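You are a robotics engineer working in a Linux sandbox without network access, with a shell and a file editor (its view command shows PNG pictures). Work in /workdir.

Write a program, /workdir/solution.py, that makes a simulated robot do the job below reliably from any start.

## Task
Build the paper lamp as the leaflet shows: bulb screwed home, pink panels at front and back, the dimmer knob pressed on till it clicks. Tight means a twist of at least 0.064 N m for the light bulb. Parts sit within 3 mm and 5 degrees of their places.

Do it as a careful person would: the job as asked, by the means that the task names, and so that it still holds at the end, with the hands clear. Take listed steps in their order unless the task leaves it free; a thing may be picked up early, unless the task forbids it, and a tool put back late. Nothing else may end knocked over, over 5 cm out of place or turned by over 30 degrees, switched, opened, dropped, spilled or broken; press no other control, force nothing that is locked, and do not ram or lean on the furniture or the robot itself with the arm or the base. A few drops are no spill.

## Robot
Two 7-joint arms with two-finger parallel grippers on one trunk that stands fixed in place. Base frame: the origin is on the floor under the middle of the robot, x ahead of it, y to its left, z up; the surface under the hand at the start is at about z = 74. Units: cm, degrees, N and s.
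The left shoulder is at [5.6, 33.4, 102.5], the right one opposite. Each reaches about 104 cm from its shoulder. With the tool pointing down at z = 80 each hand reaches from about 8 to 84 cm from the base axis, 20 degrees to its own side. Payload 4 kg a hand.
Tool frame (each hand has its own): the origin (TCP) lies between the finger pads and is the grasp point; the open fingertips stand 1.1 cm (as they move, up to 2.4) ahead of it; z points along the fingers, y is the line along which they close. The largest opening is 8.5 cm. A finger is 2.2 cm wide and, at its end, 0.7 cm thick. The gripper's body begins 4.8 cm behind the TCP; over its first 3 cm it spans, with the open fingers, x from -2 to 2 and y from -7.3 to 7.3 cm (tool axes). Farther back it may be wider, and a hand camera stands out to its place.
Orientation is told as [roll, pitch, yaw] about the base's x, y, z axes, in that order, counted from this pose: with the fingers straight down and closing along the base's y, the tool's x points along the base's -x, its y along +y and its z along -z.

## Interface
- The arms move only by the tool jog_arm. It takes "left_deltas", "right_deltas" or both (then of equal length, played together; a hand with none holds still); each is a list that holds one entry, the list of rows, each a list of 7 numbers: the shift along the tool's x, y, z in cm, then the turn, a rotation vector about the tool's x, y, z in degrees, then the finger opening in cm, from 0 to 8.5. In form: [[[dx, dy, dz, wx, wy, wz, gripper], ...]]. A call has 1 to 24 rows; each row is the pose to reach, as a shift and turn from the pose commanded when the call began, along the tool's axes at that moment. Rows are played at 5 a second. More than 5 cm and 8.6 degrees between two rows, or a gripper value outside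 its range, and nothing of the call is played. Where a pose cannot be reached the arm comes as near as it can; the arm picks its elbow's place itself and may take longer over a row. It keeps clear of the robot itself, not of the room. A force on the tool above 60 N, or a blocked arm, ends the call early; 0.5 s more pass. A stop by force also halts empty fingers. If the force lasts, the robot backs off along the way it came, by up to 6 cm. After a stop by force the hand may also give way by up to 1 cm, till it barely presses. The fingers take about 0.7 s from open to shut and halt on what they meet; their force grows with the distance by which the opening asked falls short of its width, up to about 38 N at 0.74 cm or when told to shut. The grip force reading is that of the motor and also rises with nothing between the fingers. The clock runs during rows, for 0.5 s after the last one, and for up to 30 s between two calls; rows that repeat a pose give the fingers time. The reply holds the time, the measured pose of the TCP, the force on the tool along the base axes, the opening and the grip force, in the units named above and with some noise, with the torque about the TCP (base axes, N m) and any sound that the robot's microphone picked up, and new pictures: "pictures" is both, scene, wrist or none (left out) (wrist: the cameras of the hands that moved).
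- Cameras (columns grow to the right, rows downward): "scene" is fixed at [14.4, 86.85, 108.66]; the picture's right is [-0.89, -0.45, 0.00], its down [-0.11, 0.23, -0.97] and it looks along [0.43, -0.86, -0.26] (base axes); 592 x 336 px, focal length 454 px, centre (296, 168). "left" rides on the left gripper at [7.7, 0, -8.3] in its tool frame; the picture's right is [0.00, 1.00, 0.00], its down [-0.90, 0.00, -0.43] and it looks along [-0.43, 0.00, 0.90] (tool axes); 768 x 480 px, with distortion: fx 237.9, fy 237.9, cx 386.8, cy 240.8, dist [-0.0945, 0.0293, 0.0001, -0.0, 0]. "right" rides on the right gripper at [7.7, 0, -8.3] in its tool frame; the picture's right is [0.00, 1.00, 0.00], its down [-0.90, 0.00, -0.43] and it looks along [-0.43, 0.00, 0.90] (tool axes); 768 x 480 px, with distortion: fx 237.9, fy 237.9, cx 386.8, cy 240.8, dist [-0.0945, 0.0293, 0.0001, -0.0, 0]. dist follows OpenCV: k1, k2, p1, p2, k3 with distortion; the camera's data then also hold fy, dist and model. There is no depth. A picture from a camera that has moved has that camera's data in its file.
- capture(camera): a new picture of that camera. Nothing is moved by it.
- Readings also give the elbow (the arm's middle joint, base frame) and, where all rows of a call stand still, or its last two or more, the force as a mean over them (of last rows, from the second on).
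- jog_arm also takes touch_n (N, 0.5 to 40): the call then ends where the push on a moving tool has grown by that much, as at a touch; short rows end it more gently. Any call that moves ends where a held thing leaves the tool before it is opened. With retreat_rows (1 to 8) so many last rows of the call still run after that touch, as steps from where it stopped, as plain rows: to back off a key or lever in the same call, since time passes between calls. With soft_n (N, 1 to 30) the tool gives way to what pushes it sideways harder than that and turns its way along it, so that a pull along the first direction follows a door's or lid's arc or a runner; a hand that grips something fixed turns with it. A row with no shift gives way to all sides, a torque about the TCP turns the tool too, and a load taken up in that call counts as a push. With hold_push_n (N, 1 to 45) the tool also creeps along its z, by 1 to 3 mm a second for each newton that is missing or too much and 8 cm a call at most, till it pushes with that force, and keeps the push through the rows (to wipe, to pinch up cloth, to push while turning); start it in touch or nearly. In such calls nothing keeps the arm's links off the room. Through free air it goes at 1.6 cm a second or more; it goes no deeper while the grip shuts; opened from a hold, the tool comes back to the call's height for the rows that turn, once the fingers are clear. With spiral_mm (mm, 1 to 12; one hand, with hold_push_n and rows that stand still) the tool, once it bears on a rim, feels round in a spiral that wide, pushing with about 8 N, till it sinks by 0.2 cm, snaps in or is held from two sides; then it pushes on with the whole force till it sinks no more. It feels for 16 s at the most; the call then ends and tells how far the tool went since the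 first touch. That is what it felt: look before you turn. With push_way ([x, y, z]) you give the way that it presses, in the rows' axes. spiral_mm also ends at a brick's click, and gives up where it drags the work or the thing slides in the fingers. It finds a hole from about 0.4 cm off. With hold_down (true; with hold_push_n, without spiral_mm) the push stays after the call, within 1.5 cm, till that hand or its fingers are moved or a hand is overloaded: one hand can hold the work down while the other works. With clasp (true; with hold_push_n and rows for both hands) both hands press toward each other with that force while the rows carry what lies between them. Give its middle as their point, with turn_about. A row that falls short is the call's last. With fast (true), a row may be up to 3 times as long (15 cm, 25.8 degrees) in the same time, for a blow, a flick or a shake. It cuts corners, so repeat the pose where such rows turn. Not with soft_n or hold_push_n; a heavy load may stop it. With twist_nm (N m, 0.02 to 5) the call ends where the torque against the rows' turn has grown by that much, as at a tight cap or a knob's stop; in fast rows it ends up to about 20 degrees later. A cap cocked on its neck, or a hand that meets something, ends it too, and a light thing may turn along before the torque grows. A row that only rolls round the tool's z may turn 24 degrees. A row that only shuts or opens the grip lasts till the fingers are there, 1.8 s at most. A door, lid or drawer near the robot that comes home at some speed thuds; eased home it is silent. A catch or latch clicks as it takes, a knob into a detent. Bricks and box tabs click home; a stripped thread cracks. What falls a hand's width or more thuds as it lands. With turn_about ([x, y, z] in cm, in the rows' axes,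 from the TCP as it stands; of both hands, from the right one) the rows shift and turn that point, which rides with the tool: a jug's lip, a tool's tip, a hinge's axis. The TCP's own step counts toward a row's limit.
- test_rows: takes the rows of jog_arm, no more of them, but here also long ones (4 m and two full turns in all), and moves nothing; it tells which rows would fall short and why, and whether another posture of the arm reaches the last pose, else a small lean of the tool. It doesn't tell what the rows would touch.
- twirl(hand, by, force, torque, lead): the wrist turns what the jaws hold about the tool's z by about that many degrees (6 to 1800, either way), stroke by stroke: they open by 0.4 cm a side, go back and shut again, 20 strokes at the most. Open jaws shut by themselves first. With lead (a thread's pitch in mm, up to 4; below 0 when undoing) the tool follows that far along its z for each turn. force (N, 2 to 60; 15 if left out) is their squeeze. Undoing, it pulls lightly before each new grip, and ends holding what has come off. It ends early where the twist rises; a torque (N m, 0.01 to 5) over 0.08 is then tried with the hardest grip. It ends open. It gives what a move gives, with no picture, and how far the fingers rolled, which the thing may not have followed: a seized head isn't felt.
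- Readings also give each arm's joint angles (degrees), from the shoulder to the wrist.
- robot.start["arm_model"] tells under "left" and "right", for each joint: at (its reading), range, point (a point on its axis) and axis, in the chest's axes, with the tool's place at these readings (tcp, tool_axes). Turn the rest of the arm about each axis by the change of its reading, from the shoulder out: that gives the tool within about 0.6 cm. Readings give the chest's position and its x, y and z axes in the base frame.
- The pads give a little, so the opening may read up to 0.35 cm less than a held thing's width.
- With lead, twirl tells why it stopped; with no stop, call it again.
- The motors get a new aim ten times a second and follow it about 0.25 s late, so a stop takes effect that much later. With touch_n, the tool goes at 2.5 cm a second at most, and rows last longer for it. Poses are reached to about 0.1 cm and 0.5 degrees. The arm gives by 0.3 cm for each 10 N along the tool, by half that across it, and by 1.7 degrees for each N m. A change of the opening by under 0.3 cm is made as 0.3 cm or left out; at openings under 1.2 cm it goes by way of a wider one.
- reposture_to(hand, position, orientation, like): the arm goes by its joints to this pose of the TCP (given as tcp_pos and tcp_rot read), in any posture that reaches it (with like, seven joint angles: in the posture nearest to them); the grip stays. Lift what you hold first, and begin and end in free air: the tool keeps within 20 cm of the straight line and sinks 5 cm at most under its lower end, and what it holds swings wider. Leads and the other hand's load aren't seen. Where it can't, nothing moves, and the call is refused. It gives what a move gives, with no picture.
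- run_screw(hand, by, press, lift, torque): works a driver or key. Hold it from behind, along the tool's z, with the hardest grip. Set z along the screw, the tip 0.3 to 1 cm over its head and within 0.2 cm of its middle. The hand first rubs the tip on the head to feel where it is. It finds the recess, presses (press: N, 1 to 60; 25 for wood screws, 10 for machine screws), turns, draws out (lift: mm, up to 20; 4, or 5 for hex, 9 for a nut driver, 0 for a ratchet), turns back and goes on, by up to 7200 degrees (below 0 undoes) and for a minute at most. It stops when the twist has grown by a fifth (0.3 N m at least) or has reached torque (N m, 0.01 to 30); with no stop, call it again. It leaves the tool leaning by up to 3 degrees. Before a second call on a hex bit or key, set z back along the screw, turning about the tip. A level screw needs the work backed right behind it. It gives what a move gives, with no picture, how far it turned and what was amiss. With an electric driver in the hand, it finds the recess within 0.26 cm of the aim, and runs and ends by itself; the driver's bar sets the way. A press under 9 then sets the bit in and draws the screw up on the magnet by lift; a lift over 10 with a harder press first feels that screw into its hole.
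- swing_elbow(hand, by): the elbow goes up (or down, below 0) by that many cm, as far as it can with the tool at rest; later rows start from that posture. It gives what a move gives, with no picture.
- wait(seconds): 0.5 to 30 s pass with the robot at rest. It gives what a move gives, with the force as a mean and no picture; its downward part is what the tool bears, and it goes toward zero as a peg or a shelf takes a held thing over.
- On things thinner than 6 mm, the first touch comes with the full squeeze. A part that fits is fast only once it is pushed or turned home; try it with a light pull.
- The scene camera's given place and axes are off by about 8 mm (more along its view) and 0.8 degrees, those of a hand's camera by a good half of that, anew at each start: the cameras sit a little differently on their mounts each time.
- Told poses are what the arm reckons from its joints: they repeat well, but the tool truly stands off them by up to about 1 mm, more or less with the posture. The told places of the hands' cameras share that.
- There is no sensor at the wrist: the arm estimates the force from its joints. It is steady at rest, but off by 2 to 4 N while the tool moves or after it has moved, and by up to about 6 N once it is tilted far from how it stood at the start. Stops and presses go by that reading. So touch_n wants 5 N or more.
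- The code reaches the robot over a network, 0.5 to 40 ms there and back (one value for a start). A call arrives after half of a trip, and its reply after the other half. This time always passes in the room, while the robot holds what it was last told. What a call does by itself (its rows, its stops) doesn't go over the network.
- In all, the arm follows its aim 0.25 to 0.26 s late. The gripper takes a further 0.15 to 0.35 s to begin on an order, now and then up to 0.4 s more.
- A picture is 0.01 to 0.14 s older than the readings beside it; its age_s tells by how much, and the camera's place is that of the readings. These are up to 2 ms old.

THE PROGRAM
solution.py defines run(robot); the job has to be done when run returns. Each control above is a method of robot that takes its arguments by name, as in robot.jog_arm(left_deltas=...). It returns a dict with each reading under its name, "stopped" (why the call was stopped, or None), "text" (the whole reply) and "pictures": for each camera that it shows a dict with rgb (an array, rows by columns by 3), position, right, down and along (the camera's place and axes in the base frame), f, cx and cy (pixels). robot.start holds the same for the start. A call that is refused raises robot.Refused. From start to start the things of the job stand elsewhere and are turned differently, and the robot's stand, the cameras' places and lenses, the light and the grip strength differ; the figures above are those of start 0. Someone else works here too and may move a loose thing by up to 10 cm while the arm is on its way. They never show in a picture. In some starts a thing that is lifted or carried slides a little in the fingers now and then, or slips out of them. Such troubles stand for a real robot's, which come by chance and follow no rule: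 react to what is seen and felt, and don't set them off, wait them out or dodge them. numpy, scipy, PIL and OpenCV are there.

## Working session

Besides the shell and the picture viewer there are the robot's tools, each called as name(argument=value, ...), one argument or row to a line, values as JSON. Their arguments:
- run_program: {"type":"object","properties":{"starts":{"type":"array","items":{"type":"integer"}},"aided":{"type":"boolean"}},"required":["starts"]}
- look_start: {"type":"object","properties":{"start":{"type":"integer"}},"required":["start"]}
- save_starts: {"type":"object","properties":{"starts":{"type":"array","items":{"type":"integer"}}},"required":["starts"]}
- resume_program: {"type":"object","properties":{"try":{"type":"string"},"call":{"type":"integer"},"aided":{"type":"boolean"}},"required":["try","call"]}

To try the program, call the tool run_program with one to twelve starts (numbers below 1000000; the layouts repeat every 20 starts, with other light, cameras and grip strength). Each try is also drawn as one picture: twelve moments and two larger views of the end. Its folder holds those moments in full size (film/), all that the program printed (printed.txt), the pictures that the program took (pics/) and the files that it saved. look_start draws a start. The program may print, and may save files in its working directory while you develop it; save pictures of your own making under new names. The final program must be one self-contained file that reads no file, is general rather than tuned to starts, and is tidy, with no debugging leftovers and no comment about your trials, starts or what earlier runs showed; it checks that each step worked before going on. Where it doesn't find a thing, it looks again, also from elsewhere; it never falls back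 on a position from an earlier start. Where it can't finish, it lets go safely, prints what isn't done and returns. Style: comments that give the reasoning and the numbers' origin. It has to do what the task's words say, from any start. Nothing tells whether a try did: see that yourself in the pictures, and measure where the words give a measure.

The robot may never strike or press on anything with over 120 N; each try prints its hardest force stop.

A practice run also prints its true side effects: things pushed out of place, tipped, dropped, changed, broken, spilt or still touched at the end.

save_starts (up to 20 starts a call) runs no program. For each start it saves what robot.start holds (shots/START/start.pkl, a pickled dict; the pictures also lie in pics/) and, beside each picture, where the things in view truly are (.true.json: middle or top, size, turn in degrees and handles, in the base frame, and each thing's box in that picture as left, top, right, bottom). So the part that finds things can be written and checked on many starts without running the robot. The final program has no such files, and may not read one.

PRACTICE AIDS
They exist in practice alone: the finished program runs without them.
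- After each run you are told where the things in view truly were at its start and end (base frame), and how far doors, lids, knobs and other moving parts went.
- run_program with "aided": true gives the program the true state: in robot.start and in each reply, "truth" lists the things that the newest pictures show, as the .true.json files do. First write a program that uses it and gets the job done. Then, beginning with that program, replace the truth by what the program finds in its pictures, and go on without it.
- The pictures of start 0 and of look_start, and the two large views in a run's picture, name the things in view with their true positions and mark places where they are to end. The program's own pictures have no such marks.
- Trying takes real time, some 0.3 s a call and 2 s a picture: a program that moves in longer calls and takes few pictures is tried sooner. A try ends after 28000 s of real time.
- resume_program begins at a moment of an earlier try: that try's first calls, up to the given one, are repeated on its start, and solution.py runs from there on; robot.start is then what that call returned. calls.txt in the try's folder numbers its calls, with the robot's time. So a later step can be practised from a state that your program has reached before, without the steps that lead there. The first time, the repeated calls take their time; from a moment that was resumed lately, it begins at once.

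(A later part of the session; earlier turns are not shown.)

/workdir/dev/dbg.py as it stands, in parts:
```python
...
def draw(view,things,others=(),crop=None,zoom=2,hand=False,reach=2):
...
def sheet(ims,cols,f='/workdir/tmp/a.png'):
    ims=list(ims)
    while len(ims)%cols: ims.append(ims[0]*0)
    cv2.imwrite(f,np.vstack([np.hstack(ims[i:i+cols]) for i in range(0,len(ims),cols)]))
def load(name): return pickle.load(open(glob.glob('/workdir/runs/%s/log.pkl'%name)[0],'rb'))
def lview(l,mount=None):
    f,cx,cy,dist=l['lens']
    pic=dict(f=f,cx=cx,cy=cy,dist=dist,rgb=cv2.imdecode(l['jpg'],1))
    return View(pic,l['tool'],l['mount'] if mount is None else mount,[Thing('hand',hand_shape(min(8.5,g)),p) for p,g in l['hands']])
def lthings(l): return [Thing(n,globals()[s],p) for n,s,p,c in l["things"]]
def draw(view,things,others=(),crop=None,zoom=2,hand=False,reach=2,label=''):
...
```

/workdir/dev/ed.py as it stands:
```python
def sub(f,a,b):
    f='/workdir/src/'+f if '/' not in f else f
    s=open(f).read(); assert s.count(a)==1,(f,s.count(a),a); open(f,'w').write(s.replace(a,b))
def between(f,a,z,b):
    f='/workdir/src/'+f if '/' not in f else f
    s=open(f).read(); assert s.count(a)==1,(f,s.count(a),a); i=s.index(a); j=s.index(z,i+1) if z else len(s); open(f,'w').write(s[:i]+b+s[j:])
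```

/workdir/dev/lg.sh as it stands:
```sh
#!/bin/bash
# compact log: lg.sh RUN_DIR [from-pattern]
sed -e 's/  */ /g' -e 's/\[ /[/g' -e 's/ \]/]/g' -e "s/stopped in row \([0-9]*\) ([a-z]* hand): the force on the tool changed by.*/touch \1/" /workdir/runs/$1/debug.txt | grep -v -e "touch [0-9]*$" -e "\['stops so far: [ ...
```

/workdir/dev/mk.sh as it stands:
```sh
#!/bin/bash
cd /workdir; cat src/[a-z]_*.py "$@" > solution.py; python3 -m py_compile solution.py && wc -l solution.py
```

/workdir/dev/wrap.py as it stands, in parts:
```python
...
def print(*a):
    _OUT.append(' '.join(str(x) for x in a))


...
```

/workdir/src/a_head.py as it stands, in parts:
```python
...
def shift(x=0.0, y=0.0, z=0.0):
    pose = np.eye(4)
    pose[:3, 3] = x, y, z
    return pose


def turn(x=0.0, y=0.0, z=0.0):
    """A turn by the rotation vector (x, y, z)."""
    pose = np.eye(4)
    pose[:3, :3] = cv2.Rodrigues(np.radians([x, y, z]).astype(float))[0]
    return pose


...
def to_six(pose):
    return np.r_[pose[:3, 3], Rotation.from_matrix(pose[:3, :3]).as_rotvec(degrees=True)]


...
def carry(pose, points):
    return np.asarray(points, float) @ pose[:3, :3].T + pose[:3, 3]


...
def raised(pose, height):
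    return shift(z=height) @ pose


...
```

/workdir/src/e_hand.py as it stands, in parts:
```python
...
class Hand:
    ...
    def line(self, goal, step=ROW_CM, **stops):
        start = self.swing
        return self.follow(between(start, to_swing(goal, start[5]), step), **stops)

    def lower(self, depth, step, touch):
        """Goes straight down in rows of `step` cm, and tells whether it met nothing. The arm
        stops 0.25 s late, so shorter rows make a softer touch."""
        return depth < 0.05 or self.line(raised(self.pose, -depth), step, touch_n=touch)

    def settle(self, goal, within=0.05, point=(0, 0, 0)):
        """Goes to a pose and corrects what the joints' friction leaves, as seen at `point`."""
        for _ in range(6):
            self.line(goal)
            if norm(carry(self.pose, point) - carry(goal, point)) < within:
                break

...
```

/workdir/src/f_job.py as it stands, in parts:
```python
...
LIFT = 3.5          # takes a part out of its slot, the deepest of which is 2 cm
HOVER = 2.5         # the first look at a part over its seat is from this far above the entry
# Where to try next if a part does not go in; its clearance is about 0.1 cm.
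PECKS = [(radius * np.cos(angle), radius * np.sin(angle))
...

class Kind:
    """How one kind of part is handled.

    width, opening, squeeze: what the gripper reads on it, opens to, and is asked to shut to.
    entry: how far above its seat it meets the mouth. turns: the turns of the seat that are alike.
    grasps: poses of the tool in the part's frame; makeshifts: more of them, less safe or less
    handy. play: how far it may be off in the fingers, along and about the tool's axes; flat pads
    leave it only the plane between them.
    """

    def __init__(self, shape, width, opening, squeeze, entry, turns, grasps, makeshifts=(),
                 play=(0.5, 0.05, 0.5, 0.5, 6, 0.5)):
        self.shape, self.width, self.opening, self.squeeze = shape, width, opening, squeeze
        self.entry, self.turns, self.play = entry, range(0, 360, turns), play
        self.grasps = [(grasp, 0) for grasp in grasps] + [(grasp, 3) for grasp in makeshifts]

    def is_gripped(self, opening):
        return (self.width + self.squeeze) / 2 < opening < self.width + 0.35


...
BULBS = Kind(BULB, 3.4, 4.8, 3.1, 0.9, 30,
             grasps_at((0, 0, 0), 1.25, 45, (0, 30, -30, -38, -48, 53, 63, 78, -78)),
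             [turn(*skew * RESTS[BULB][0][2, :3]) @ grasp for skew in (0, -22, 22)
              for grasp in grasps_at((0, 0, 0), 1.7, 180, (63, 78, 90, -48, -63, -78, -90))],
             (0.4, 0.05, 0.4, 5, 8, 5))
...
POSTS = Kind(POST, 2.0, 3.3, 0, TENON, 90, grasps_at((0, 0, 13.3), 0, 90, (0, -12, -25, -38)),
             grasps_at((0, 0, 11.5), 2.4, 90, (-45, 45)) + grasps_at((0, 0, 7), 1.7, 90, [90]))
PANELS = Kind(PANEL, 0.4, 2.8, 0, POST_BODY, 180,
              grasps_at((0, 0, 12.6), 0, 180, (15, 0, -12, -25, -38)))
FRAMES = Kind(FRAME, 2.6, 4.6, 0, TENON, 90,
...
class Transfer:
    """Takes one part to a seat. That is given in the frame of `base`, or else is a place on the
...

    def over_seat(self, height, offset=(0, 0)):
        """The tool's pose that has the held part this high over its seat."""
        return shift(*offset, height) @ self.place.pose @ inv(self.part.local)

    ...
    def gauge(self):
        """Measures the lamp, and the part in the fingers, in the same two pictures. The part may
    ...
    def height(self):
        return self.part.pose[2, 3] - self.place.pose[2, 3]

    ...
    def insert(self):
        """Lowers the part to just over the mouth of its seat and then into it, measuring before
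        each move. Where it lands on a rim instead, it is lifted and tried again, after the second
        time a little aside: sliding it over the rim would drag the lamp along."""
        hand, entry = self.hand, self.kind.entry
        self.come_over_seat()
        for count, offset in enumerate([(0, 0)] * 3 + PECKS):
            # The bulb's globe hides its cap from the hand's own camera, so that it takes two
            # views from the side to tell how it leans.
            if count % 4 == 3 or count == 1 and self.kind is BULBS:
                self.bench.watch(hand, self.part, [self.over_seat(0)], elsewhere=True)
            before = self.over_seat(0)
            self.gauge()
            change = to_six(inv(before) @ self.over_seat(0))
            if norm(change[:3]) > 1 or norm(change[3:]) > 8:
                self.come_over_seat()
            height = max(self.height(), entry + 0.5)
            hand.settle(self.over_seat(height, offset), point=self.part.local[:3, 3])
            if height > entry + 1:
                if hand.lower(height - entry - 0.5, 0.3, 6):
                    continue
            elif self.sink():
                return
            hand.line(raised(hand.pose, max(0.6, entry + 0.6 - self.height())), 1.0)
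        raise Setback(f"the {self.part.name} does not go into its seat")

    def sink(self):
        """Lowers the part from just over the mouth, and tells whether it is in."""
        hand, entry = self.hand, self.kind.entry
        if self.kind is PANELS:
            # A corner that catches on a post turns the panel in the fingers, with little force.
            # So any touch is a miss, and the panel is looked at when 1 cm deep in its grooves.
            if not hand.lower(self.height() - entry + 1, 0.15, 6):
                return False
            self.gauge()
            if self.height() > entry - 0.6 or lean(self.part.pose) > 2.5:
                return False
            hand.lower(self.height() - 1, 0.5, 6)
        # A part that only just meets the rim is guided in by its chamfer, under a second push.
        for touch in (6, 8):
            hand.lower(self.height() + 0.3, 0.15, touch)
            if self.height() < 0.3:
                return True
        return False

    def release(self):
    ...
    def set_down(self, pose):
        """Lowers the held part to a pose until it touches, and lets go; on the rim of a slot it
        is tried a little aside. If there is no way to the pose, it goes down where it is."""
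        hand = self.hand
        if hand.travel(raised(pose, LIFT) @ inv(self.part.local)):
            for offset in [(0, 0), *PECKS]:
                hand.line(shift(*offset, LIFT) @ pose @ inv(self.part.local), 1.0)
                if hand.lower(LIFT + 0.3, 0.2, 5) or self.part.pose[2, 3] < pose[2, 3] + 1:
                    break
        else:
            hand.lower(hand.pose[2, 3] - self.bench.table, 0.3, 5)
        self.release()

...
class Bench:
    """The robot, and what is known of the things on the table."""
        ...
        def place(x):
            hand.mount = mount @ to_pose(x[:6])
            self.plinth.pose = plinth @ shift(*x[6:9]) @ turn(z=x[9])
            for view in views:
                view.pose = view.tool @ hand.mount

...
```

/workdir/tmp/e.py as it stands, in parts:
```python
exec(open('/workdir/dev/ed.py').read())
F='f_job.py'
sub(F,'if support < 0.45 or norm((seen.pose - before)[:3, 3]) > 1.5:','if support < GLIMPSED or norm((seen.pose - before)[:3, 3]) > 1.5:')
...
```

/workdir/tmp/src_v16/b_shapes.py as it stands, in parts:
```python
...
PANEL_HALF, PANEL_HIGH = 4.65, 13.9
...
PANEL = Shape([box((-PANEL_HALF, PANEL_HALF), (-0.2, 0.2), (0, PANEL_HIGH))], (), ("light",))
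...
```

```bash
cd /workdir && for d in runs/015* runs/016*; do echo -n "$(basename $d) "; awk '/^== (white|pink) panel/{f=1;printf "| "} /^== (top|lid)/{f=0} f&&/peck/{printf "peck "} f&&/touch at/{printf "%s ",$3}' $d/debug.txt; echo; done; W=220 dev/lg.sh 018_start101 | awk '/== white panel/{f=1} f' | grep -v '^ look' | head -16;  W=220 dev/lg.sh 018_start100 | awk '/== pink panel/{f=1} f' | grep -v '^ look' | head -14; W=220 dev/lg.sh 019_start134 | awk '/== white panel/{f=1} f' | grep -v '^ look' | head -24
```

```text
015_start21 
015_start22 
015_start25 | peck | peck 0.02 | peck 0.02 | peck 0.01 
015_start26 | peck 0.02 | peck 0.05 | peck 0.11 | peck 0.09 
015_start27 | peck 0.11 | peck 0.05 | peck | peck 0.1 
015_start29 | peck 0.04 | peck 0.06 | peck 0.11 | peck 0.1 
015_start30 | peck | peck 0.07 | peck | peck 0.1 
015_start31 | peck | peck 0.07 | peck | peck 0.01 
015_start35 | peck 0.09 | peck 0.05 | peck 0.15 | peck 0.07 
015_start36 | | | | | 
015_start37 | peck 0.12 | peck 0.04 | peck 0.52 peck | peck 0.06 
015_start38 | peck | peck 0.05 | peck | peck 0.1 
016_start42 | peck 0.07 | peck 0.08 | peck 0.06 | peck 0.12 
016_start48 | peck 0.08 | peck 0.06 | peck | peck 0.09 
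016_start49 | peck 0.07 | peck 0.08 | peck 0.13 | peck 0.21 
016_start56 | peck | peck 0.11 | peck 13.99 0.12 | peck 14.03 peck -0.0 
== white panel
 plan right [52.66 -42.4 87.1 -0.01 0.01 -210.53] [47.92 0.16 89.23 0.1 0.01 -180.08] grasp [0. 0. 12.6 0. 180. 0.]
 near 0.99 [0.03 0.06 0. -0. 0.01 0.31]
 near 0.80 [-0.01 -0.02 0. -0.01 -0.01 -0.3]
 lamp 0.80 0.79 [48. -5.07 76.54 0.03 -0.21 -0.23]
 gauge 0.92 [0.05 -0.01 0.54 0.13 0.09 0.25] off [0.01 -0.17 16.64 -0.4 -0.12 -0.22]
 lamp 0.82 0.78 [47.97 -5.07 76.55 0.05 -0.18 -0.27]
 gauge 0.86 [0.01 0.01 0. -0.03 -0. -0.1] off [-0.04 0.02 14.44 0.15 0.01 0.43]
 peck [-0.07 0.01 14.5 0.16 0.11 -0.07] [1.2, -2.5, -1.7]
 sunk False 0.66 [-0.6, -1.2, -0.5]
 lamp 0.83 0.75 [48. -5.11 76.54 0.06 -0.18 -0.36]
 gauge 0.88 [0.05 -0. 1. 0.04 -0.33 0.05] off [-0.01 0.02 13.49 0.13 -0.23 -0.03]
 peck [-0.14 0.01 14.47 0.13 0.27 -0.03] [0.2, -2.0, 2.5]
 sunk True 0.11 [0.5, -1.8, 6.7]
 lamp 0.81 0.83 [47.96 -5.1 76.57 0.04 -0.24 -0.26]
 check 0.93 [-0. 0.06 0.04 0.2 -0.14 0.1]
== pink panel
 plan right [63.63 -38.97 86.98 -1.96 -14.86 -187.47] [63.09 -5.09 88.95 15.11 0. -90.] grasp [0. 0. 12.6 -0. -165. -0.]
 near 0.99 [-0.04 -0.05 0.01 -0. 0. 0.25]
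 near 0.99 [-0.02 0.04 0.04 0.01 -0. 0.04]
 lamp 0.76 0.67 [57.88 -4.97 76.31 0.02 0.02 0.29]
 gauge 0.95 [-0.07 0.05 0.11 -0.14 -0.15 -0.4] off [0.14 0.02 16.91 0.17 -0.17 -0.01]
 lamp 0.75 0.68 [57.87 -5.04 76.36 -0.03 0.08 0.25]
 gauge 0.89 [0.03 0. -0.11 0.22 0.11 -0.02] off [-0.01 -0.03 14.52 -0.08 -0.1 0.13]
 peck [0.03 -0.03 14.52 0.02 0.29 -0.19] [0.0, 0.3, -2.4]
 sunk False 7.74 [-0.2, 1.4, -0.1]
 lamp 0.72 0.66 [58.25 -5.61 76.36 -0.02 0.02 -2.8]
 gauge 0.33 [0. 0. 0. 0. -0. -0.] off [-3.41 -0.06 14.55 2.93 0.59 4.33]
 peck [0.03 -0.08 14.48 -0.04 -0.11 -0.25] [0.0, -0.5, -1.1]
 sunk False 8.02 [-0.1, 3.7, 0.2]
== white panel
 plan right [62.19 -37.88 87.13 -4. -14.38 -195.28] [58.16 5.33 89.05 -0.26 -14.86 -180.01] grasp [0. 0. 12.6 -0. -165. -0.]
 near 1.00 [-0.29 0.5 0.05 -0.01 0.01 -0.12]
 near 1.00 [-0.01 -0.04 0.05 0.01 0.01 0.13]
 lamp 0.75 0.78 [57.8 -0.04 76.64 0.01 0.31 -0.1]
 gauge 0.83 [0.1 0.07 -0.11 0.33 -0.46 0.72] off [-0.27 -0.11 17.48 -0.11 -0.44 -0.92]
 lamp 0.70 0.71 [57.86 -0.01 76.66 0.1 0.27 -0.12]
 gauge 0.77 [0.1 0. 0.02 -0.25 -0.28 -0.46] off [0.14 0.12 14.46 0.45 -0.27 0.04]
 peck [0.06 -0.04 14.51 -0.04 -0.07 0.08] [-1.2, 0.4, 1.0]
 lamp 0.75 0.75 [57.89 -0.02 76.76 0.03 0.25 -0.01]
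 gauge 0.80 [-0. -0. -0.07 0.04 0.08 0.49] off [0.11 -0.04 13.04 -0.28 -0.02 -0.49]
 sunk False 0.43 [0.2, -0.1, 1.2]
 lamp 0.74 0.77 [57.85 0.01 76.75 -0.01 0.19 0.11]
 gauge 0.87 [-0.1 0.07 0.33 0.83 0.07 -0.9] off [-0.02 -0.06 14.27 -0.88 -0.01 0.38]
 peck [0.03 0.01 14.5 -0.01 0.09 0.04] [-1.0, 0.3, -0.4]
 lamp 0.74 0.77 [57.81 -0.04 76.71 0.01 0.27 -0.09]
 gauge 0.84 [0. -0.01 0.03 0.12 0.06 -0.52] off [0.02 -0.05 13.01 0.04 0.13 0.77]
 sunk True 0.11 [-0.9, 1.2, 2.2]
 lamp 0.76 0.80 [57.9 -0.04 76.76 -0.02 0.19 0.13]
 check 1.00 [0. 0.02 0.03 -0.21 0. -0.1]
== white panel
 plan right [64.2 -28.79 87.22 -0.06 0.09 -195.28] [57.95 -5.24 89.36 -0.02 0.19 -179.87] grasp [0. 0. 12.6 0. 180. 0.]
 near 0.96 [0.12 -0.07 0. -0.01 0.01 0.44]
 near 0.58 [0. -0.03 0. -0. 0.01 -0.12]
```

```bash
cd /workdir && python3 - <<'E'
exec(open('/workdir/dev/dbg.py').read())
for run,idx in (('019_start134',list(range(149,162))+[181,182,193,194]),('018_start100',range(88,98))):
  L=load(run)
  for i in idx:
    l=L[i]
    held=[x for x in l['things'] if x[3] in('right','left')]
    print(i,l['arm'][0],[(x['name'].split()[-1][:4],x['centre'],x['yaw'],x['tilt']) for x in l['truth'] or () if ('post' in x['name'] and 'holder' not in x['name'] and x['centre'][0]>60) or 'plinth' in x['name'] or ('pink' in x['name'] and x['centre'][2]>86)], held and carry(held[0][2],PANEL.middle))
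E
```

```text
149 r [('post', [63.1, 5.2, 83.6], -91.0, 0), ('post', [63.0, -5.2, 83.6], -1.0, 0), ('pane', [63.1, 0.0, 100.9], 90.0, 1), ('plin', [55.9, 0.1, 76.2], -91.0, 0)] [ 63.04   0.04 101.02]
150 l [('post', [63.1, 5.2, 83.6], -91.0, 0), ('post', [63.0, -5.2, 83.6], -1.0, 0), ('pane', [63.1, 0.0, 100.9], 90.0, 1), ('plin', [55.9, 0.1, 76.2], -91.0, 0)] [ 63.04   0.04 101.02]
151 r [('post', [63.1, 5.2, 83.6], -91.0, 0), ('post', [63.0, -5.2, 83.6], -1.0, 0), ('pane', [63.1, -0.1, 98.0], 90.0, 0), ('plin', [55.9, 0.1, 76.2], -91.0, 0)] [63.13 -0.06 98.09]
152 l [('post', [63.1, 5.2, 83.6], -91.0, 0), ('post', [63.0, -5.2, 83.6], -1.0, 0), ('pane', [63.1, -0.1, 98.0], 90.0, 0), ('plin', [55.9, 0.1, 76.2], -91.0, 0)] [63.13 -0.06 98.09]
153 r [('post', [63.1, 5.2, 83.6], -91.0, 0), ('post', [63.0, -5.2, 83.6], -1.0, 0), ('pane', [63.0, -0.1, 98.1], 91.0, 0), ('plin', [55.9, 0.1, 76.2], -91.0, 0)] [63.09  0.   98.15]
154 l [('post', [63.1, 5.2, 83.6], -91.0, 0), ('post', [63.0, -5.2, 83.6], -1.0, 0), ('pane', [63.0, -0.1, 98.1], 91.0, 0), ('plin', [55.9, 0.1, 76.2], -91.0, 0)] [63.09  0.   98.15]
155 r [('post', [63.1, 5.2, 83.6], -91.0, 0), ('post', [63.0, -5.2, 83.6], -1.0, 0), ('pane', [63.1, -0.1, 98.2], 91.0, 1), ('plin', [55.9, 0.1, 76.2], -91.0, 0)] [63.12  0.01 98.24]
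156 l [('post', [63.1, 5.2, 83.6], -91.0, 0), ('post', [63.0, -5.2, 83.6], -1.0, 0), ('pane', [63.1, -0.1, 98.2], 91.0, 1), ('plin', [55.9, 0.1, 76.2], -91.0, 0)] [63.12  0.01 98.24]
157 r [('post', [63.1, 5.2, 83.6], -91.0, 0), ('post', [63.1, -5.6, 83.6], -1.0, 2), ('pane', [63.1, -0.5, 96.5], 89.0, 2), ('plin', [55.9, 0.1, 76.2], -91.0, 0)] [63.22  0.01 96.62]
158 l [('post', [63.1, 5.2, 83.6], -91.0, 0), ('post', [63.1, -5.6, 83.6], -1.0, 2), ('pane', [63.1, -0.5, 96.5], 89.0, 2), ('plin', [55.9, 0.1, 76.2], -91.0, 0)] [63.22  0.01 96.62]
159 r [('post', [63.1, 5.2, 83.6], -91.0, 0), ('post', [63.1, -5.5, 83.6], -1.0, 2), ('pane', [63.2, -0.5, 100.0], 89.0, 2), ('plin', [55.9, 0.1, 76.2], -91.0, 0)] [63.07 -1.77 98.26]
160 l [('post', [63.1, 5.2, 83.6], -91.0, 0), ('post', [63.1, -5.5, 83.6], -1.0, 2), ('pane', [63.2, -0.5, 100.0], 89.0, 2), ('plin', [55.9, 0.1, 76.2], -91.0, 0)] [63.07 -1.77 98.26]
161 r [('post', [63.1, 5.2, 83.6], -91.0, 0), ('post', [63.0, -5.2, 83.6], -1.0, 0), ('pane', [63.2, 1.0, 98.9], 90.0, 4), ('plin', [55.9, 0.1, 76.2], -91.0, 0)] [63.1  -0.03 97.03]
181 r [('post', [63.1, 5.2, 83.6], -91.0, 0), ('post', [63.0, -5.4, 83.6], -1.0, 1), ('pane', [63.0, -0.3, 96.5], 89.0, 0), ('plin', [55.9, 0.1, 76.2], -91.0, 0)] [63.08  0.2  96.61]
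182 l [('post', [63.1, 5.2, 83.6], -91.0, 0), ('post', [63.0, -5.4, 83.6], -1.0, 1), ('pane', [63.0, -0.3, 96.5], 89.0, 0), ('plin', [55.9, 0.1, 76.2], -91.0, 0)] [63.08  0.2  96.61]
193 r [('post', [63.1, 5.2, 83.6], -91.0, 0), ('post', [63.1, -5.6, 83.6], -1.0, 3), ('pane', [63.2, -0.6, 96.6], 89.0, 1), ('plin', [55.9, 0.1, 76.2], -91.0, 0)] [63.27 -0.26 96.71]
194 l [('post', [63.1, 5.2, 83.6], -91.0, 0), ('post', [63.1, -5.6, 83.6], -1.0, 3), ('pane', [63.2, -0.6, 96.6], 89.0, 1), ('plin', [55.9, 0.1, 76.2], -91.0, 0)] [63.27 -0.26 96.71]
88 r [('post', [63.0, 0.2, 83.6], 0.0, 0), ('post', [63.1, -10.2, 83.6], -179.0, 0), ('plin', [55.9, -5.0, 76.2], -90.0, 0)] [57.92  0.1  97.85]
89 l [('post', [63.0, 0.2, 83.6], 0.0, 0), ('post', [63.1, -10.2, 83.6], -179.0, 0), ('plin', [55.9, -5.0, 76.2], -90.0, 0)] [57.92  0.1  97.85]
90 r [('post', [63.1, 0.2, 83.6], 0.0, 0), ('post', [63.1, -10.2, 83.6], -179.0, 0), ('plin', [55.9, -5.0, 76.2], -90.0, 0)] []
91 l [('post', [63.1, 0.2, 83.6], 0.0, 0), ('post', [63.1, -10.2, 83.6], -179.0, 0), ('plin', [55.9, -5.0, 76.2], -90.0, 0)] []
92 r [('post', [63.1, 0.2, 83.6], 0.0, 0), ('post', [63.1, -10.2, 83.6], -179.0, 0), ('plin', [55.9, -5.0, 76.2], -90.0, 0)] []
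93 r [('post', [63.1, 0.2, 83.6], 0.0, 0), ('post', [63.1, -10.2, 83.6], -179.0, 0), ('plin', [55.9, -5.0, 76.2], -90.0, 0)] []
94 r [('post', [63.1, 0.2, 83.6], 0.0, 0), ('post', [63.1, -10.2, 83.6], -179.0, 0), ('plin', [55.9, -5.0, 76.2], -90.0, 0)] [ 58.   -10.28 100.29]
95 l [('post', [63.1, 0.2, 83.6], 0.0, 0), ('post', [63.1, -10.2, 83.6], -179.0, 0), ('plin', [55.9, -5.0, 76.2], -90.0, 0)] [ 58.   -10.28 100.29]
96 r [('post', [63.1, 0.2, 83.6], 0.0, 0), ('post', [63.1, -10.2, 83.6], -179.0, 0), ('plin', [55.9, -5.0, 76.2], -90.0, 0)] [ 57.99 -10.19  97.74]
97 l [('post', [63.1, 0.2, 83.6], 0.0, 0), ('post', [63.1, -10.2, 83.6], -179.0, 0), ('plin', [55.9, -5.0, 76.2], -90.0, 0)] [ 57.99 -10.19  97.74]
```

```bash
cd /workdir && python3 - <<'E'
exec(open('/workdir/dev/dbg.py').read())
L=load('019_start134')
last=None
for i,l in enumerate(L[:156]):
    p=[x for x in l['things'] if x[0]=='plinth']
    t=[(x['centre'],x['yaw']) for x in l['truth'] or () if 'plinth' in x['name']]
    if p:
        s=to_six(p[0][2]).round(2)
        if last is None or norm(s-last)>1e-6: print(i,L[i-2]['arm'][0],s,t)
        last=s
ims=[]
for i in (151,152):
    l=L[i];v=lview(l);T=lthings(l);T2=lthings(L[i+2 if i%2 else i+1])
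    for t,u,x in zip(T,T2,l['things']):
        if x[3]=='plinth' or x[0]=='plinth': t.pose=u.pose
    held=[t for t,x in zip(T,l['things']) if x[3] in('right','left')]
    posts=[t for t,x in zip(T,l['things']) if x[3]=='plinth' and x[0]=='post' or x[0]=='plinth']
    ims.append(draw(v,held+posts,T,crop=(900,1000),zoom=3,label=i))
sheet(ims,2)
E
```

```text
2 l [57.83 -0.81 76.6   0.    0.   -0.01] [([55.9, 0.0, 76.2], -90.0)]
6 l [57.95  0.01 76.49  0.    0.    0.5 ] [([55.9, 0.0, 76.2], -90.0)]
10 r [57.93 -0.01 76.63  0.    0.    0.72] []
26 l [58.05  0.03 76.56 -0.21  0.15  0.52] [([55.9, 0.0, 76.2], -90.0)]
28 l [58.03  0.07 76.57 -0.26  0.12  0.51] [([55.9, 0.0, 76.2], -90.0)]
30 l [58.03  0.16 76.54 -0.25  0.04  0.51] [([55.9, 0.0, 76.2], -90.0)]
32 r [57.97 -0.03 76.71 -0.02  0.28  0.64] [([55.9, 0.1, 76.2], -91.0)]
34 r [57.73  0.   76.72  0.19 -0.19 -0.06] [([55.9, 0.1, 76.2], -91.0)]
40 l [57.73  0.12 76.52  0.14 -0.05 -0.19] [([55.9, 0.1, 76.2], -91.0)]
44 r [57.96  0.13 76.62 -0.02  0.26 -0.03] [([55.9, 0.1, 76.2], -91.0)]
46 r [57.96  0.11 76.64  0.04  0.29 -0.02] [([55.9, 0.1, 76.2], -91.0)]
48 r [57.96  0.11 76.62 -0.01  0.09 -0.03] [([55.9, 0.1, 76.2], -91.0)]
50 r [57.98  0.15 76.63  0.01  0.31  0.03] [([55.9, 0.1, 76.2], -91.0)]
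54 l [57.96  0.02 76.48 -0.08  0.03 -0.17] [([55.9, 0.1, 76.2], -91.0)]
56 l [57.94  0.03 76.47 -0.04  0.02 -0.28] [([55.9, 0.1, 76.2], -91.0)]
58 l [57.93  0.02 76.4  -0.05  0.02 -0.27] [([55.9, 0.1, 76.2], -91.0)]
66 l [58.   -0.01 76.55 -0.14  0.02  0.13] []
70 l [57.43  0.08 76.49 -0.13  0.03 -0.28] []
74 l [57.71  0.09 76.51 -0.02  0.07 -0.38] [([55.9, 0.1, 76.2], -91.0)]
79 l [57.82  0.07 76.4  -0.38  0.02 -0.17] [([55.9, 0.1, 76.2], -91.0)]
81 l [58.12  0.01 76.58 -0.22  0.16 -0.06] [([55.9, 0.1, 76.2], -91.0)]
83 l [58.11  0.02 76.58 -0.23  0.12 -0.02] [([55.9, 0.1, 76.2], -91.0)]
85 l [58.18  0.01 76.58 -0.21  0.1  -0.06] [([55.9, 0.1, 76.2], -91.0)]
87 l [58.12  0.03 76.56 -0.17  0.18  0.07] [([55.9, 0.1, 76.2], -91.0)]
89 l [58.17 -0.06 76.58 -0.12  0.22  0.05] []
93 l [57.89  0.14 76.51 -0.18 -0.09 -0.2 ] [([55.9, 0.1, 76.2], -91.0)]
95 l [57.92  0.17 76.44 -0.14 -0.17 -0.09] [([55.9, 0.1, 76.2], -91.0)]
97 l [57.89  0.11 76.44 -0.3  -0.08 -0.11] [([55.9, 0.1, 76.2], -91.0)]
105 l [58.03  0.04 76.54 -0.11  0.01  0.17] [([55.9, 0.1, 76.2], -91.0)]
107 l [58.13  0.09 76.51 -0.19  0.23 -0.13] [([55.9, 0.1, 76.2], -91.0)]
109 l [58.07  0.12 76.5  -0.28  0.18 -0.03] [([55.9, 0.1, 76.2], -91.0)]
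111 l [58.12  0.08 76.47 -0.25  0.14 -0.05] [([55.9, 0.1, 76.2], -91.0)]
115 r [57.8  -0.04 76.64  0.01  0.31 -0.1 ] [([55.9, 0.1, 76.2], -91.0)]
117 r [57.86 -0.01 76.66  0.1   0.27 -0.12] [([55.9, 0.1, 76.2], -91.0)]
119 r [57.89 -0.02 76.76  0.03  0.25 -0.01] [([55.9, 0.1, 76.2], -91.0)]
121 r [57.85  0.01 76.75 -0.01  0.19  0.11] [([55.9, 0.1, 76.2], -91.0)]
123 r [57.81 -0.04 76.71  0.01  0.27 -0.09] [([55.9, 0.1, 76.2], -91.0)]
125 r [57.9  -0.04 76.76 -0.02  0.19  0.13] [([55.9, 0.1, 76.2], -91.0)]
133 r [57.82  0.02 76.57 -0.13  0.06 -0.12] []
141 r [57.71  0.07 76.61  0.08  0.04 -0.12] [([55.9, 0.1, 76.2], -91.0)]
143 r [57.79  0.1  76.61  0.16 -0.09  0.06] [([55.9, 0.1, 76.2], -91.0)]
145 r [57.81  0.03 76.6   0.14  0.02 -0.03] [([55.9, 0.1, 76.2], -91.0)]
147 r [57.79 -0.   76.62  0.11  0.15 -0.02] [([55.9, 0.1, 76.2], -91.0)]
151 r [57.9  -0.09 76.64 -0.22  0.03  0.13] [([55.9, 0.1, 76.2], -91.0)]
153 r [57.87 -0.07 76.67 -0.22 -0.    0.14] [([55.9, 0.1, 76.2], -91.0)]
155 r [57.91 -0.07 76.66 -0.29  0.08  0.17] [([55.9, 0.1, 76.2], -91.0)]
```

View /workdir/tmp/a.png

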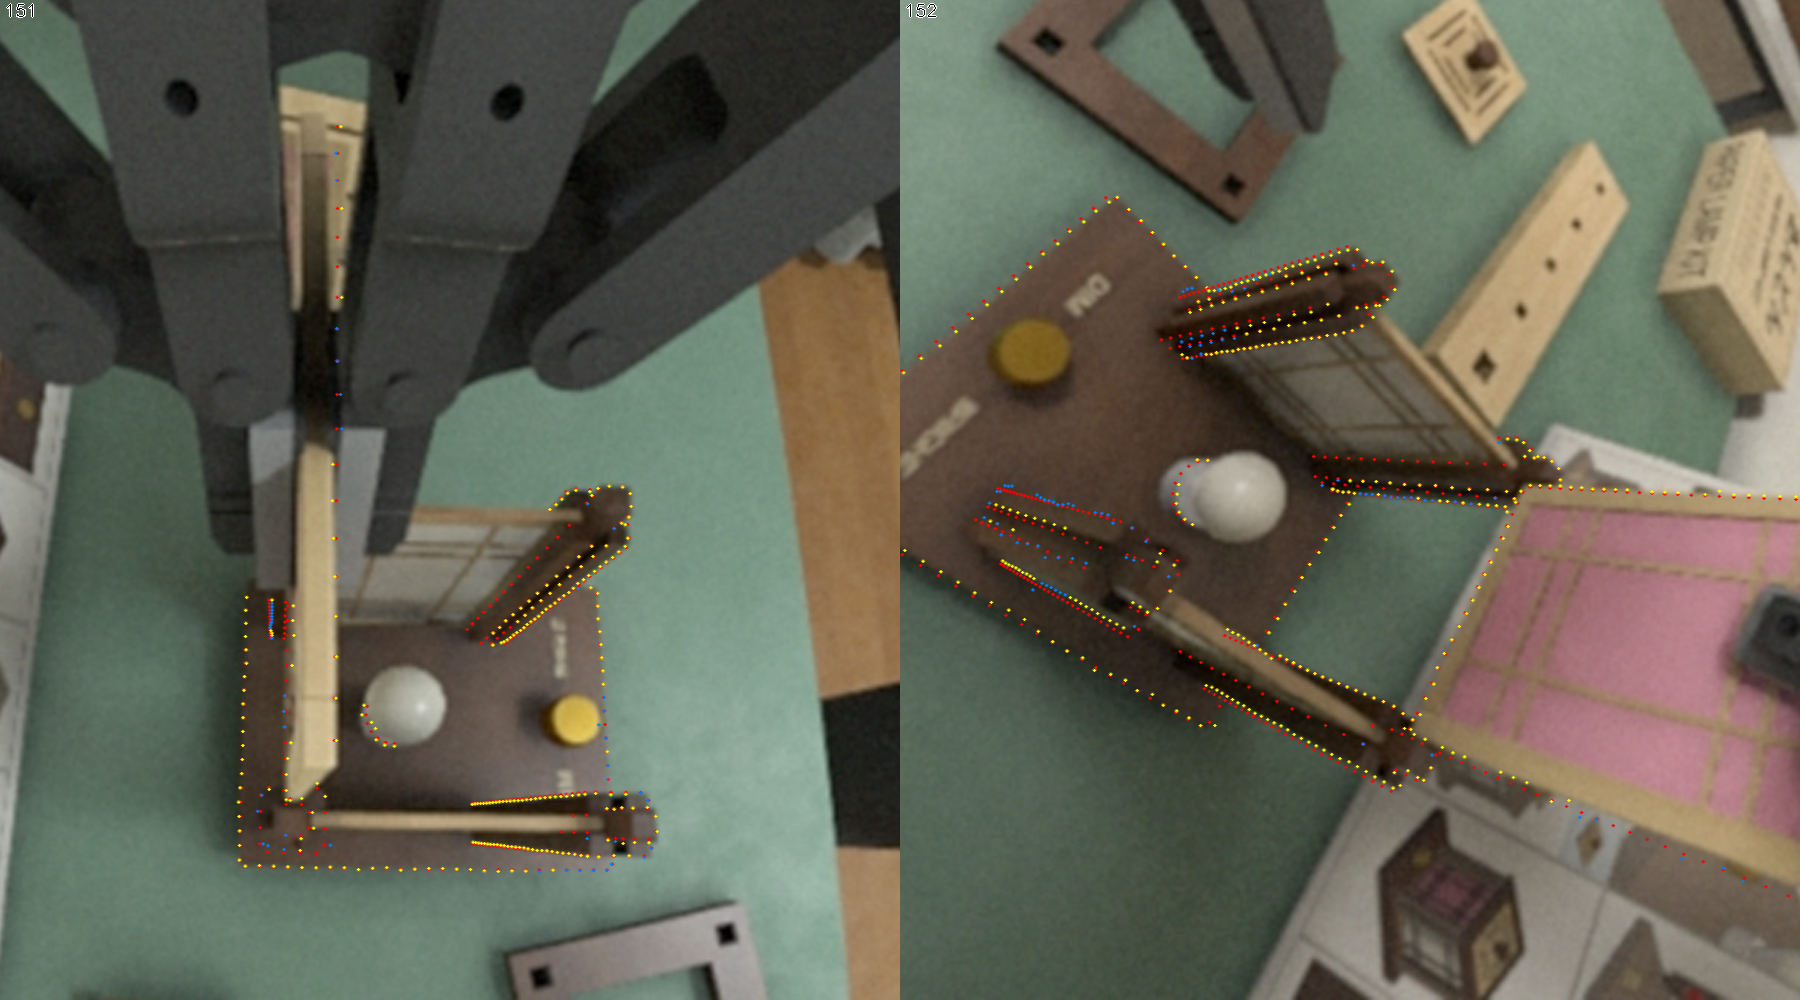

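```bash
cd /workdir && python3 - <<'E'
exec(open('/workdir/dev/dbg.py').read())
for d in sorted(glob.glob('/workdir/runs/01[68]_*'))+['/workdir/runs/019_start134']:
    L=pickle.load(open(d+'/log.pkl','rb'));out=[];prev=None
    txt=open(d+'/debug.txt').read().split('\n');cur=None;acc=np.zeros(6)
    import re
    for l in txt:
        if l.startswith('=='): cur=l[3:];acc=np.zeros(6);n=0
        if 'plan' in l: acc=np.zeros(6)
        if cur and ('panel' in cur or 'frame' in cur) and l.strip().startswith('gauge'): acc=acc+np.array(re.findall(r'\[([^\]]*)\]',l)[0].split(),float)
        if cur and ('panel' in cur or 'frame' in cur) and l.strip().startswith('peck') and n==0: out.append('%s y%5.2f rx%5.2f rz%5.2f'%(cur[0],acc[1],acc[3],acc[5]));n=1
    print(d[-12:],' | '.join(out))
E
```

```text
/016_start42 w y 0.07 rx 0.24 rz 0.00 | w y 0.05 rx 0.15 rz 0.13 | p y 0.05 rx 0.26 rz-0.05 | p y 0.05 rx 0.14 rz 0.03 | t y-0.03 rx 0.04 rz 0.05
/016_start48 w y 0.01 rx 0.13 rz 0.36 | w y 0.01 rx 0.07 rz 0.28 | p y 0.03 rx 0.41 rz-0.19 | p y 0.03 rx 0.02 rz-0.13 | t y-0.07 rx-0.24 rz 0.05
/016_start49 w y 0.01 rx 0.17 rz-0.05 | w y 0.01 rx 0.18 rz-0.10 | p y 0.03 rx 0.06 rz-0.57 | p y 0.03 rx 0.04 rz-0.26 | t y-0.03 rx 0.01 rz 0.01
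/016_start56 w y 0.03 rx 0.00 rz-0.12 | w y 0.01 rx-0.04 rz-0.25 | p y-0.01 rx-0.25 rz-0.21 | p y 0.00 rx 0.00 rz-0.51 | t y 0.00 rx 0.04 rz 0.01
s/018_start0 w y-0.15 rx-0.48 rz 0.16 | w y-0.17 rx-0.44 rz 0.35 | p y-0.08 rx-0.24 rz-1.17 | p y-0.15 rx-0.68 rz-0.26 | t y 0.09 rx 0.23 rz 0.45
018_start100 w y 0.03 rx 0.36 rz 0.17 | w y 0.03 rx 0.17 rz 0.11 | p y 0.05 rx 0.08 rz-0.42
018_start101 w y 0.00 rx 0.10 rz 0.15 | w y-0.03 rx 0.06 rz 0.37 | p y-0.01 rx-0.03 rz 0.03 | p y-0.02 rx 0.00 rz 0.06 | t y 0.01 rx-0.27 rz 0.04
018_start104 w y 0.04 rx 0.07 rz-0.39 | w y 0.03 rx 0.03 rz-0.46 | p y 0.04 rx-0.05 rz-0.64 | p y 0.02 rx-0.05 rz-0.62 | t y-0.06 rx-0.26 rz-0.21
/018_start27 w y-0.07 rx-0.06 rz 0.50 | w y-0.06 rx-0.07 rz 0.37 | p y-0.04 rx-0.17 rz-0.05 | p y-0.03 rx-0.17 rz-0.26 | t y-0.03 rx-0.08 rz-0.15
019_start134 w y 0.07 rx 0.08 rz 0.26 | w y 0.13 rx 0.73 rz 0.13 | p y 0.07 rx-0.30 rz 0.67
```

```bash
cd /workdir && for d in runs/01[2-9]*; do grep -H -A3 "left the tool" $d/debug.txt 2>/dev/null | grep -e "left the tool" -e Setback -e " AT " | cut -c1-190; done | head -60; grep -c . /dev/null; for d in runs/01[2-8]*; do echo -n "$(basename $d): "; grep -h "^Setback" $d/debug.txt | cut -c10-60 | tr '\n' ';'; echo; done
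```

```text
runs/013_start0/debug.txt:   [388 545s jog_arm] ['stopped in row 4 (right hand): the held thing left the tool; the commanded pose is now the measured one']
runs/013_start0/debug.txt-Setback: the pink panel slipped out of the fingers.
runs/015_start27/debug.txt:   [533 722s jog_arm] ['stops so far: 1', 'stopped in row 4 (left hand): the held thing left the tool; the commanded pose is now the measured one']
runs/015_start27/debug.txt-   AT [45.57, 19.84, 94.19] 0.0 [39.81, -35.91, 104.11] 2.8
runs/015_start27/debug.txt-Setback: the top frame slipped out of the fingers.
runs/017_start100/debug.txt:   [139 174s jog_arm] ['stopped in row 6 (left hand): the held thing left the tool; the commanded pose is now the measured one']
runs/017_start100/debug.txt-   AT [58.42, 12.82, 80.91] 3.12 [40.1, -36.05, 103.86] 8.48
runs/017_start100/debug.txt-Setback the bulb slipped out of the fingers
runs/018_start104/debug.txt:   [95 138s jog_arm] ['stopped in row 5 (right hand): the held thing left the tool; the commanded pose is now the measured one']
runs/018_start104/debug.txt-   AT [46.01, 37.97, 104.06] 8.48 [34.6, -21.72, 80.03] 3.12
runs/018_start104/debug.txt-Setback: the bulb slipped out of the fingers.
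0
012_start11: 
012_start13: 
012_start17: 
012_start19: 
012_start3: 
012_start6: 
013_start0: the pink panel slipped out of the fingers.;
013_start3: 
013_start4: 
013_start8: the bulb is not where it was.;
014_start0: 
015_start21: 
015_start22: 
015_start25: 
015_start26: 
015_start27: the plinth is not where it was.;the top frame slipped out of the fingers.;
015_start29: the bulb does not sit right.;
015_start30: the bulb does not sit right.;
015_start31: 
015_start35: the bulb does not sit right.;
015_start36: 
015_start37: 
015_start38: the post does not sit right.;
016_start42: 
016_start48: 
016_start49: 
016_start56: 
017_start100: he bulb slipped out of the fingers;
017_start101: he lid is not where it was;
017_start103: 
017_start104: he lid is not where it was;
017_start106: 
017_start108: 
017_start110: 
017_start113: 
018_start0: 
018_start100: the pink panel does not go into its seat.;
018_start101: 
018_start104: the bulb slipped out of the fingers.;
018_start27: grep: runs/014_start0/debug.txt: No such file or directory
```

```bash
cd /workdir && cp -r src tmp/src_v17 && python3 - <<'E'
exec(open('/workdir/dev/ed.py').read())
f='f_job.py'
between(f,'# Where to try next if a part does not go in','class Kind:','''# Where to try next if a part does not go in, as poses in its seat's frame; the clearance is
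# about 0.1 cm. The tenons guide a panel along its width, so each corner is only tried across.
PECKS = [shift(*radius * turn(z=first + angle)[:2, 0])
         for radius, first in ((0.11, 0), (0.15, 45), (0.24, 0), (0.3, 45))
         for angle in (0, 180, 90, 270)]
PANEL_PECKS = [shift(y=(a + b) / 2) @ turn(z=np.degrees((a - b) / (2 * PANEL_HALF))) for a, b in
               sorted(itertools.product((0, 0.12, -0.12, 0.24, -0.24), repeat=2), key=norm)[1:17]]


''')
sub(f,'''    handy. play: how far it may be off in the fingers, along and about the tool's axes; flat pads
    leave it only the plane between them.
    """
''','''    handy. play: how far it may be off in the fingers, along and about the tool's axes; flat pads
    leave it only the plane between them, but for the camera's error.
    """
''')
sub(f,'''play=(0.5, 0.05, 0.5, 0.5, 6, 0.5)):
        self.shape, self.width, self.opening, self.squeeze = shape, width, opening, squeeze
        self.entry, self.turns, self.play = entry, range(0, 360, turns), play
''','''play=(0.5, 0.07, 0.5, 0.5, 6, 0.05), pecks=PECKS):
        self.shape, self.width, self.opening, self.squeeze = shape, width, opening, squeeze
        self.entry, self.turns, self.play, self.pecks = entry, range(0, 360, turns), play, pecks
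''')
sub(f,'''(15, 0, -12, -25, -38)))''','''(15, 0, -12, -25, -38)), pecks=PANEL_PECKS)''')
sub(f,'''    def over_seat(self, height, offset=(0, 0)):
        """The tool's pose that has the held part this high over its seat."""
        return shift(*offset, height) @ self.place.pose @ inv(self.part.local)''','''    def over_seat(self, height, offset=shift()):
        """The tool's pose that has the held part this high over its seat."""
        return raised(self.place.pose @ offset, height) @ inv(self.part.local)''')
sub(f,'''        for count, offset in enumerate([(0, 0)] * 3 + PECKS):
            # The bulb's globe hides its cap from the hand's own camera, so that it takes two
            # views from the side to tell how it leans.
            if count % 4 == 3 or count == 1 and self.kind is BULBS:''','''        for count, offset in enumerate([shift()] * 3 + self.kind.pecks):
            # The bulb's globe hides its cap from the hand's own camera, so that it takes two
            # views from the side to tell how it leans. A panel can only be measured face on.
            if count % 4 == 3 and self.kind is not PANELS or count == 1 and self.kind is BULBS:''')
sub(f,'''        # A part that only just meets the rim is guided in by its chamfer, under a second push.
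        for touch in (6, 8):
            hand.lower(self.height() + 0.3, 0.15, touch)
            if self.height() < 0.3:
                return True
        return False''','''        # A part that only just meets the rim is guided in by its chamfer, under a second push.
        for touch in (6, 8):
            hand.lower(self.height() + 0.3, 0.15, touch)
            if self.height() < 0.3:
                return True
        # A panel that seems to stop just short of the bottom has slid down in the fingers.
        return self.kind is PANELS and self.height() < 1.5''')
sub(f,'''            for offset in [(0, 0), *PECKS]:
                hand.line(shift(*offset, LIFT) @ pose @ inv(self.part.local), 1.0)''','''            for offset in [shift(), *PECKS]:
                hand.line(raised(pose @ offset, LIFT) @ inv(self.part.local), 1.0)''')
E
cat > dev/win.py <<'E'


# ---- experiment: map the window in which a panel enters
_sink = Transfer.sink


def _scan(self):
    if self.kind is PANELS and not hasattr(self, 'scanned'):
        self.scanned = True
        hand, entry = self.hand, self.kind.entry
        for name, values, make in (('y', np.arange(-0.2, 0.21, 0.05), lambda v: shift(y=v)), ('yaw', np.arange(-2, 2.1, 0.5), lambda v: turn(z=v))):
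            res = []
            for v in values:
                hand.settle(self.over_seat(entry + 0.4, make(v)), 0.03, point=self.part.local[:3, 3])
                six = to_six(inv(self.place.pose) @ self.part.pose)
                ok = hand.lower(0.8, 0.12, 5)
                res.append('%.2f/%.1f%s' % (six[1], six[5], '+' if ok else '-(%.1f)' % self.height()))
                hand.line(raised(hand.pose, entry + 0.5 - self.height()), 1.0)
            print('SCAN', name, ' '.join(res))
        self.gauge()
        hand.settle(self.over_seat(entry + 0.5), point=self.part.local[:3, 3])
    return _sink(self)


Transfer.sink = _scan
Bench.screw_bulb = Bench.press_knob = lambda self: None
_mount = Bench.mount
Bench.mount = lambda self, part, seat: _mount(self, part, seat) if part.kind in (POSTS, PANELS) else None
E
dev/mk.sh dev/wrap.py dev/win.py
```

```text
1874 solution.py
```

run_program(
  starts=[134,100,56],
  aided=true,
)

```text
start 134: the program ran to its end; ended at 1005 s after 993 calls; force stops 0; side effects: none; picture: runs/020_start134/film.png
truly, at the start (base frame, cm): grooved post middle [70.5, 38.3, 83.2], turned -94.0 degrees; grooved post middle [70.1, 33.1, 83.2], turned -94.0 degrees; grooved post middle [69.7, 27.9, 83.2], turned -94.0 degrees; grooved post middle [69.4, 22.7, 83.2], turned -94.0 degrees; pink lamp panel middle [65.7, -24.1, 81.5], turned -16.0 degrees; white lamp panel middle [64.3, -28.9, 81.5], turned -16.0 degrees; pink lamp panel middle [63.1, -33.3, 81.5], turned -16.0 degrees; white lamp panel middle [61.7, -38.1, 81.5], turned -16.0 degrees; top frame middle [43.8, 17.3, 74.6], turned 101.0 degrees; lamp lid middle [55.0, 34.8, 75.6], turned 176.0 degrees; light bulb middle [56.3, 13.2, 75.4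], turned -167.0 degrees; dimmer knob middle [44.5, -15.8, 74.8], turned -85.0 degrees; lamp plinth middle [55.9, 0.0, 76.2], turned -90.0 degrees; post holder middle [69.7, 27.8, 75.1], turned -94.0 degrees; panel holder middle [63.7, -31.1, 75.3], turned -106.0 degrees; lamp leaflet middle [87.0, -1.8, 87.3], turned -93.0 degrees
truly, at the end (base frame, cm): grooved post middle [52.7, 5.2, 83.6], turned -89.0 degrees; grooved post middle [52.7, -5.2, 83.6], turned 0.0 degrees; grooved post middle [63.1, 5.2, 83.6], turned -1.0 degrees; grooved post middle [63.1, -5.2, 83.6], turned 0.0 degrees; pink lamp panel middle [52.7, 0.0, 83.5], turned 89.0 degrees; white lamp panel middle [57.9, -5.2, 83.5], turned 0.0 degrees; pink lamp panel middle [63.1, -0.1, 83.5], turned 90.0 degrees; white lamp panel middle [58.0, 5.1, 83.5], turned 0.0 degrees; top frame middle [43.8, 17.3, 74.6], turned 101.0 degrees; lamp lid middle [55.0, 34.8, 75.6], turned 176.0 degrees; light bulb middle [56.3, 13.2, 75.4], turned -167.0 degrees; dimmer knob middle [44.5, -15.8, 74.8], turned -85.0 degrees; panel holder middle [63.7, -31.0, 75.3], turned -108.0 degrees; post holder middle [69.7, 27.8, 75.1], turned -94.0 degrees
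The lamp is built.
calls 993 pictures 108 real 1586 cpu 57

start 100: the program ran to its end; ended at 916 s after 953 calls; force stops 0; side effects: none; picture: runs/020_start100/film.png
truly, at the start (base frame, cm): grooved post middle [70.1, 30.5, 83.2], turned -92.0 degrees; grooved post middle [69.9, 25.3, 83.2], turned -92.0 degrees; grooved post middle [69.7, 20.1, 83.2], turned -92.0 degrees; grooved post middle [69.5, 14.9, 83.2], turned -92.0 degrees; pink lamp panel middle [64.8, -29.5, 81.5], turned -7.0 degrees; white lamp panel middle [64.2, -34.5, 81.5], turned -7.0 degrees; pink lamp panel middle [63.6, -39.0, 81.5], turned -7.0 degrees; white lamp panel middle [62.9, -44.0, 81.5], turned -7.0 degrees; top frame middle [44.3, 16.4, 74.6], turned 113.0 degrees; lamp lid middle [45.6, 38.5, 75.6], turned -13.0 degrees; light bulb middle [57.0, 11.5, 75.4], turned -174.0 degrees; dimmer knob middle [61.0, -22.2, 74.8], turned -132.0 degrees; lamp plinth middle [55.9, -5.0, 76.2], turned -90.0 degrees; post holder middle [69.7, 20.0, 75.1], turned -92.0 degrees
truly, at the end (base frame, cm): grooved post middle [52.7, 0.2, 83.6], turned -89.0 degrees; grooved post middle [52.7, -10.2, 83.6], turned 0.0 degrees; grooved post middle [63.1, 0.2, 83.6], turned 0.0 degrees; grooved post middle [63.1, -10.2, 83.6], turned 1.0 degrees; pink lamp panel middle [52.7, -5.0, 83.5], turned 90.0 degrees; white lamp panel middle [57.9, -10.2, 83.5], turned 0.0 degrees; pink lamp panel middle [63.0, -4.9, 83.5], turned 90.0 degrees; white lamp panel middle [57.9, 0.2, 83.5], turned 0.0 degrees; top frame middle [44.3, 16.4, 74.6], turned 113.0 degrees; lamp lid middle [45.6, 38.5, 75.6], turned -13.0 degrees; light bulb middle [57.0, 11.5, 75.4],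 turned -174.0 degrees; dimmer knob middle [61.0, -22.2, 74.8], turned -132.0 degrees; panel holder middle [63.8, -36.9, 75.3], turned -98.0 degrees; post holder middle [69.7, 20.0, 75.1], turned -92.0 degrees; lamp plinth middle [55.9, -5.0, 76.2], turned -90.0 degrees
The lamp is built.
calls 953 pictures 94 real 1413 cpu 39

start 56: the program ran to its end; ended at 958 s after 939 calls; force stops 0; side effects: none; picture: runs/020_start56/film.png
truly, at the start (base frame, cm): grooved post middle [68.0, 24.8, 83.2], turned -94.0 degrees; grooved post middle [67.6, 19.6, 83.2], turned -94.0 degrees; grooved post middle [67.3, 14.4, 83.2], turned -94.0 degrees; grooved post middle [66.9, 9.2, 83.2], turned -94.0 degrees; pink lamp panel middle [60.7, -20.6, 81.5], turned -3.0 degrees; white lamp panel middle [60.4, -25.6, 81.5], turned -3.0 degrees; pink lamp panel middle [60.1, -30.1, 81.5], turned -3.0 degrees; white lamp panel middle [59.8, -35.1, 81.5], turned -3.0 degrees; top frame middle [41.1, 21.6, 74.6], turned -156.0 degrees; lamp lid middle [48.7, 43.4, 75.6], turned 157.0 degrees; light bulb middle [56.8, 13.9, 75.4], turned -40.0 degrees; dimmer knob middle [33.9, -14.4, 74.8], turned 146.0 degrees; lamp plinth middle [50.9, 0.0, 76.2], turned -90.0 degrees; panel holder middle [60.2, -27.9, 75.3], turned -93.0 degrees; post holder middle [67.3, 14.3, 75.1], turned -94.0 degrees
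truly, at the end (base frame, cm): grooved post middle [47.7, 5.2, 83.6], turned -90.0 degrees; grooved post middle [47.7, -5.2, 83.6], turned 0.0 degrees; grooved post middle [58.1, 5.2, 83.6], turned 0.0 degrees; grooved post middle [58.1, -5.2, 83.6], turned -179.0 degrees; pink lamp panel middle [47.7, 0.0, 83.5], turned 90.0 degrees; white lamp panel middle [52.9, -5.2, 83.5], turned 0.0 degrees; pink lamp panel middle [58.1, 0.1, 83.5], turned 90.0 degrees; white lamp panel middle [53.0, 5.2, 83.5], turned -1.0 degrees; top frame middle [41.1, 21.6, 74.6], turned -156.0 degrees; lamp lid middle [48.7, 43.4, 75.6], turned 157.0 degrees; light bulb middle [56.8, 13.9, 75.4], turned -39.0 degrees; dimmer knob middle [33.9, -14.4, 74.8], turned 146.0 degrees; panel holder middle [60.2, -27.7, 75.3], turned -94.0 degrees; post holder middle [67.2, 14.3, 75.1], turned -94.0 degrees
The lamp is built.
calls 939 pictures 94 real 1435 cpu 43
```

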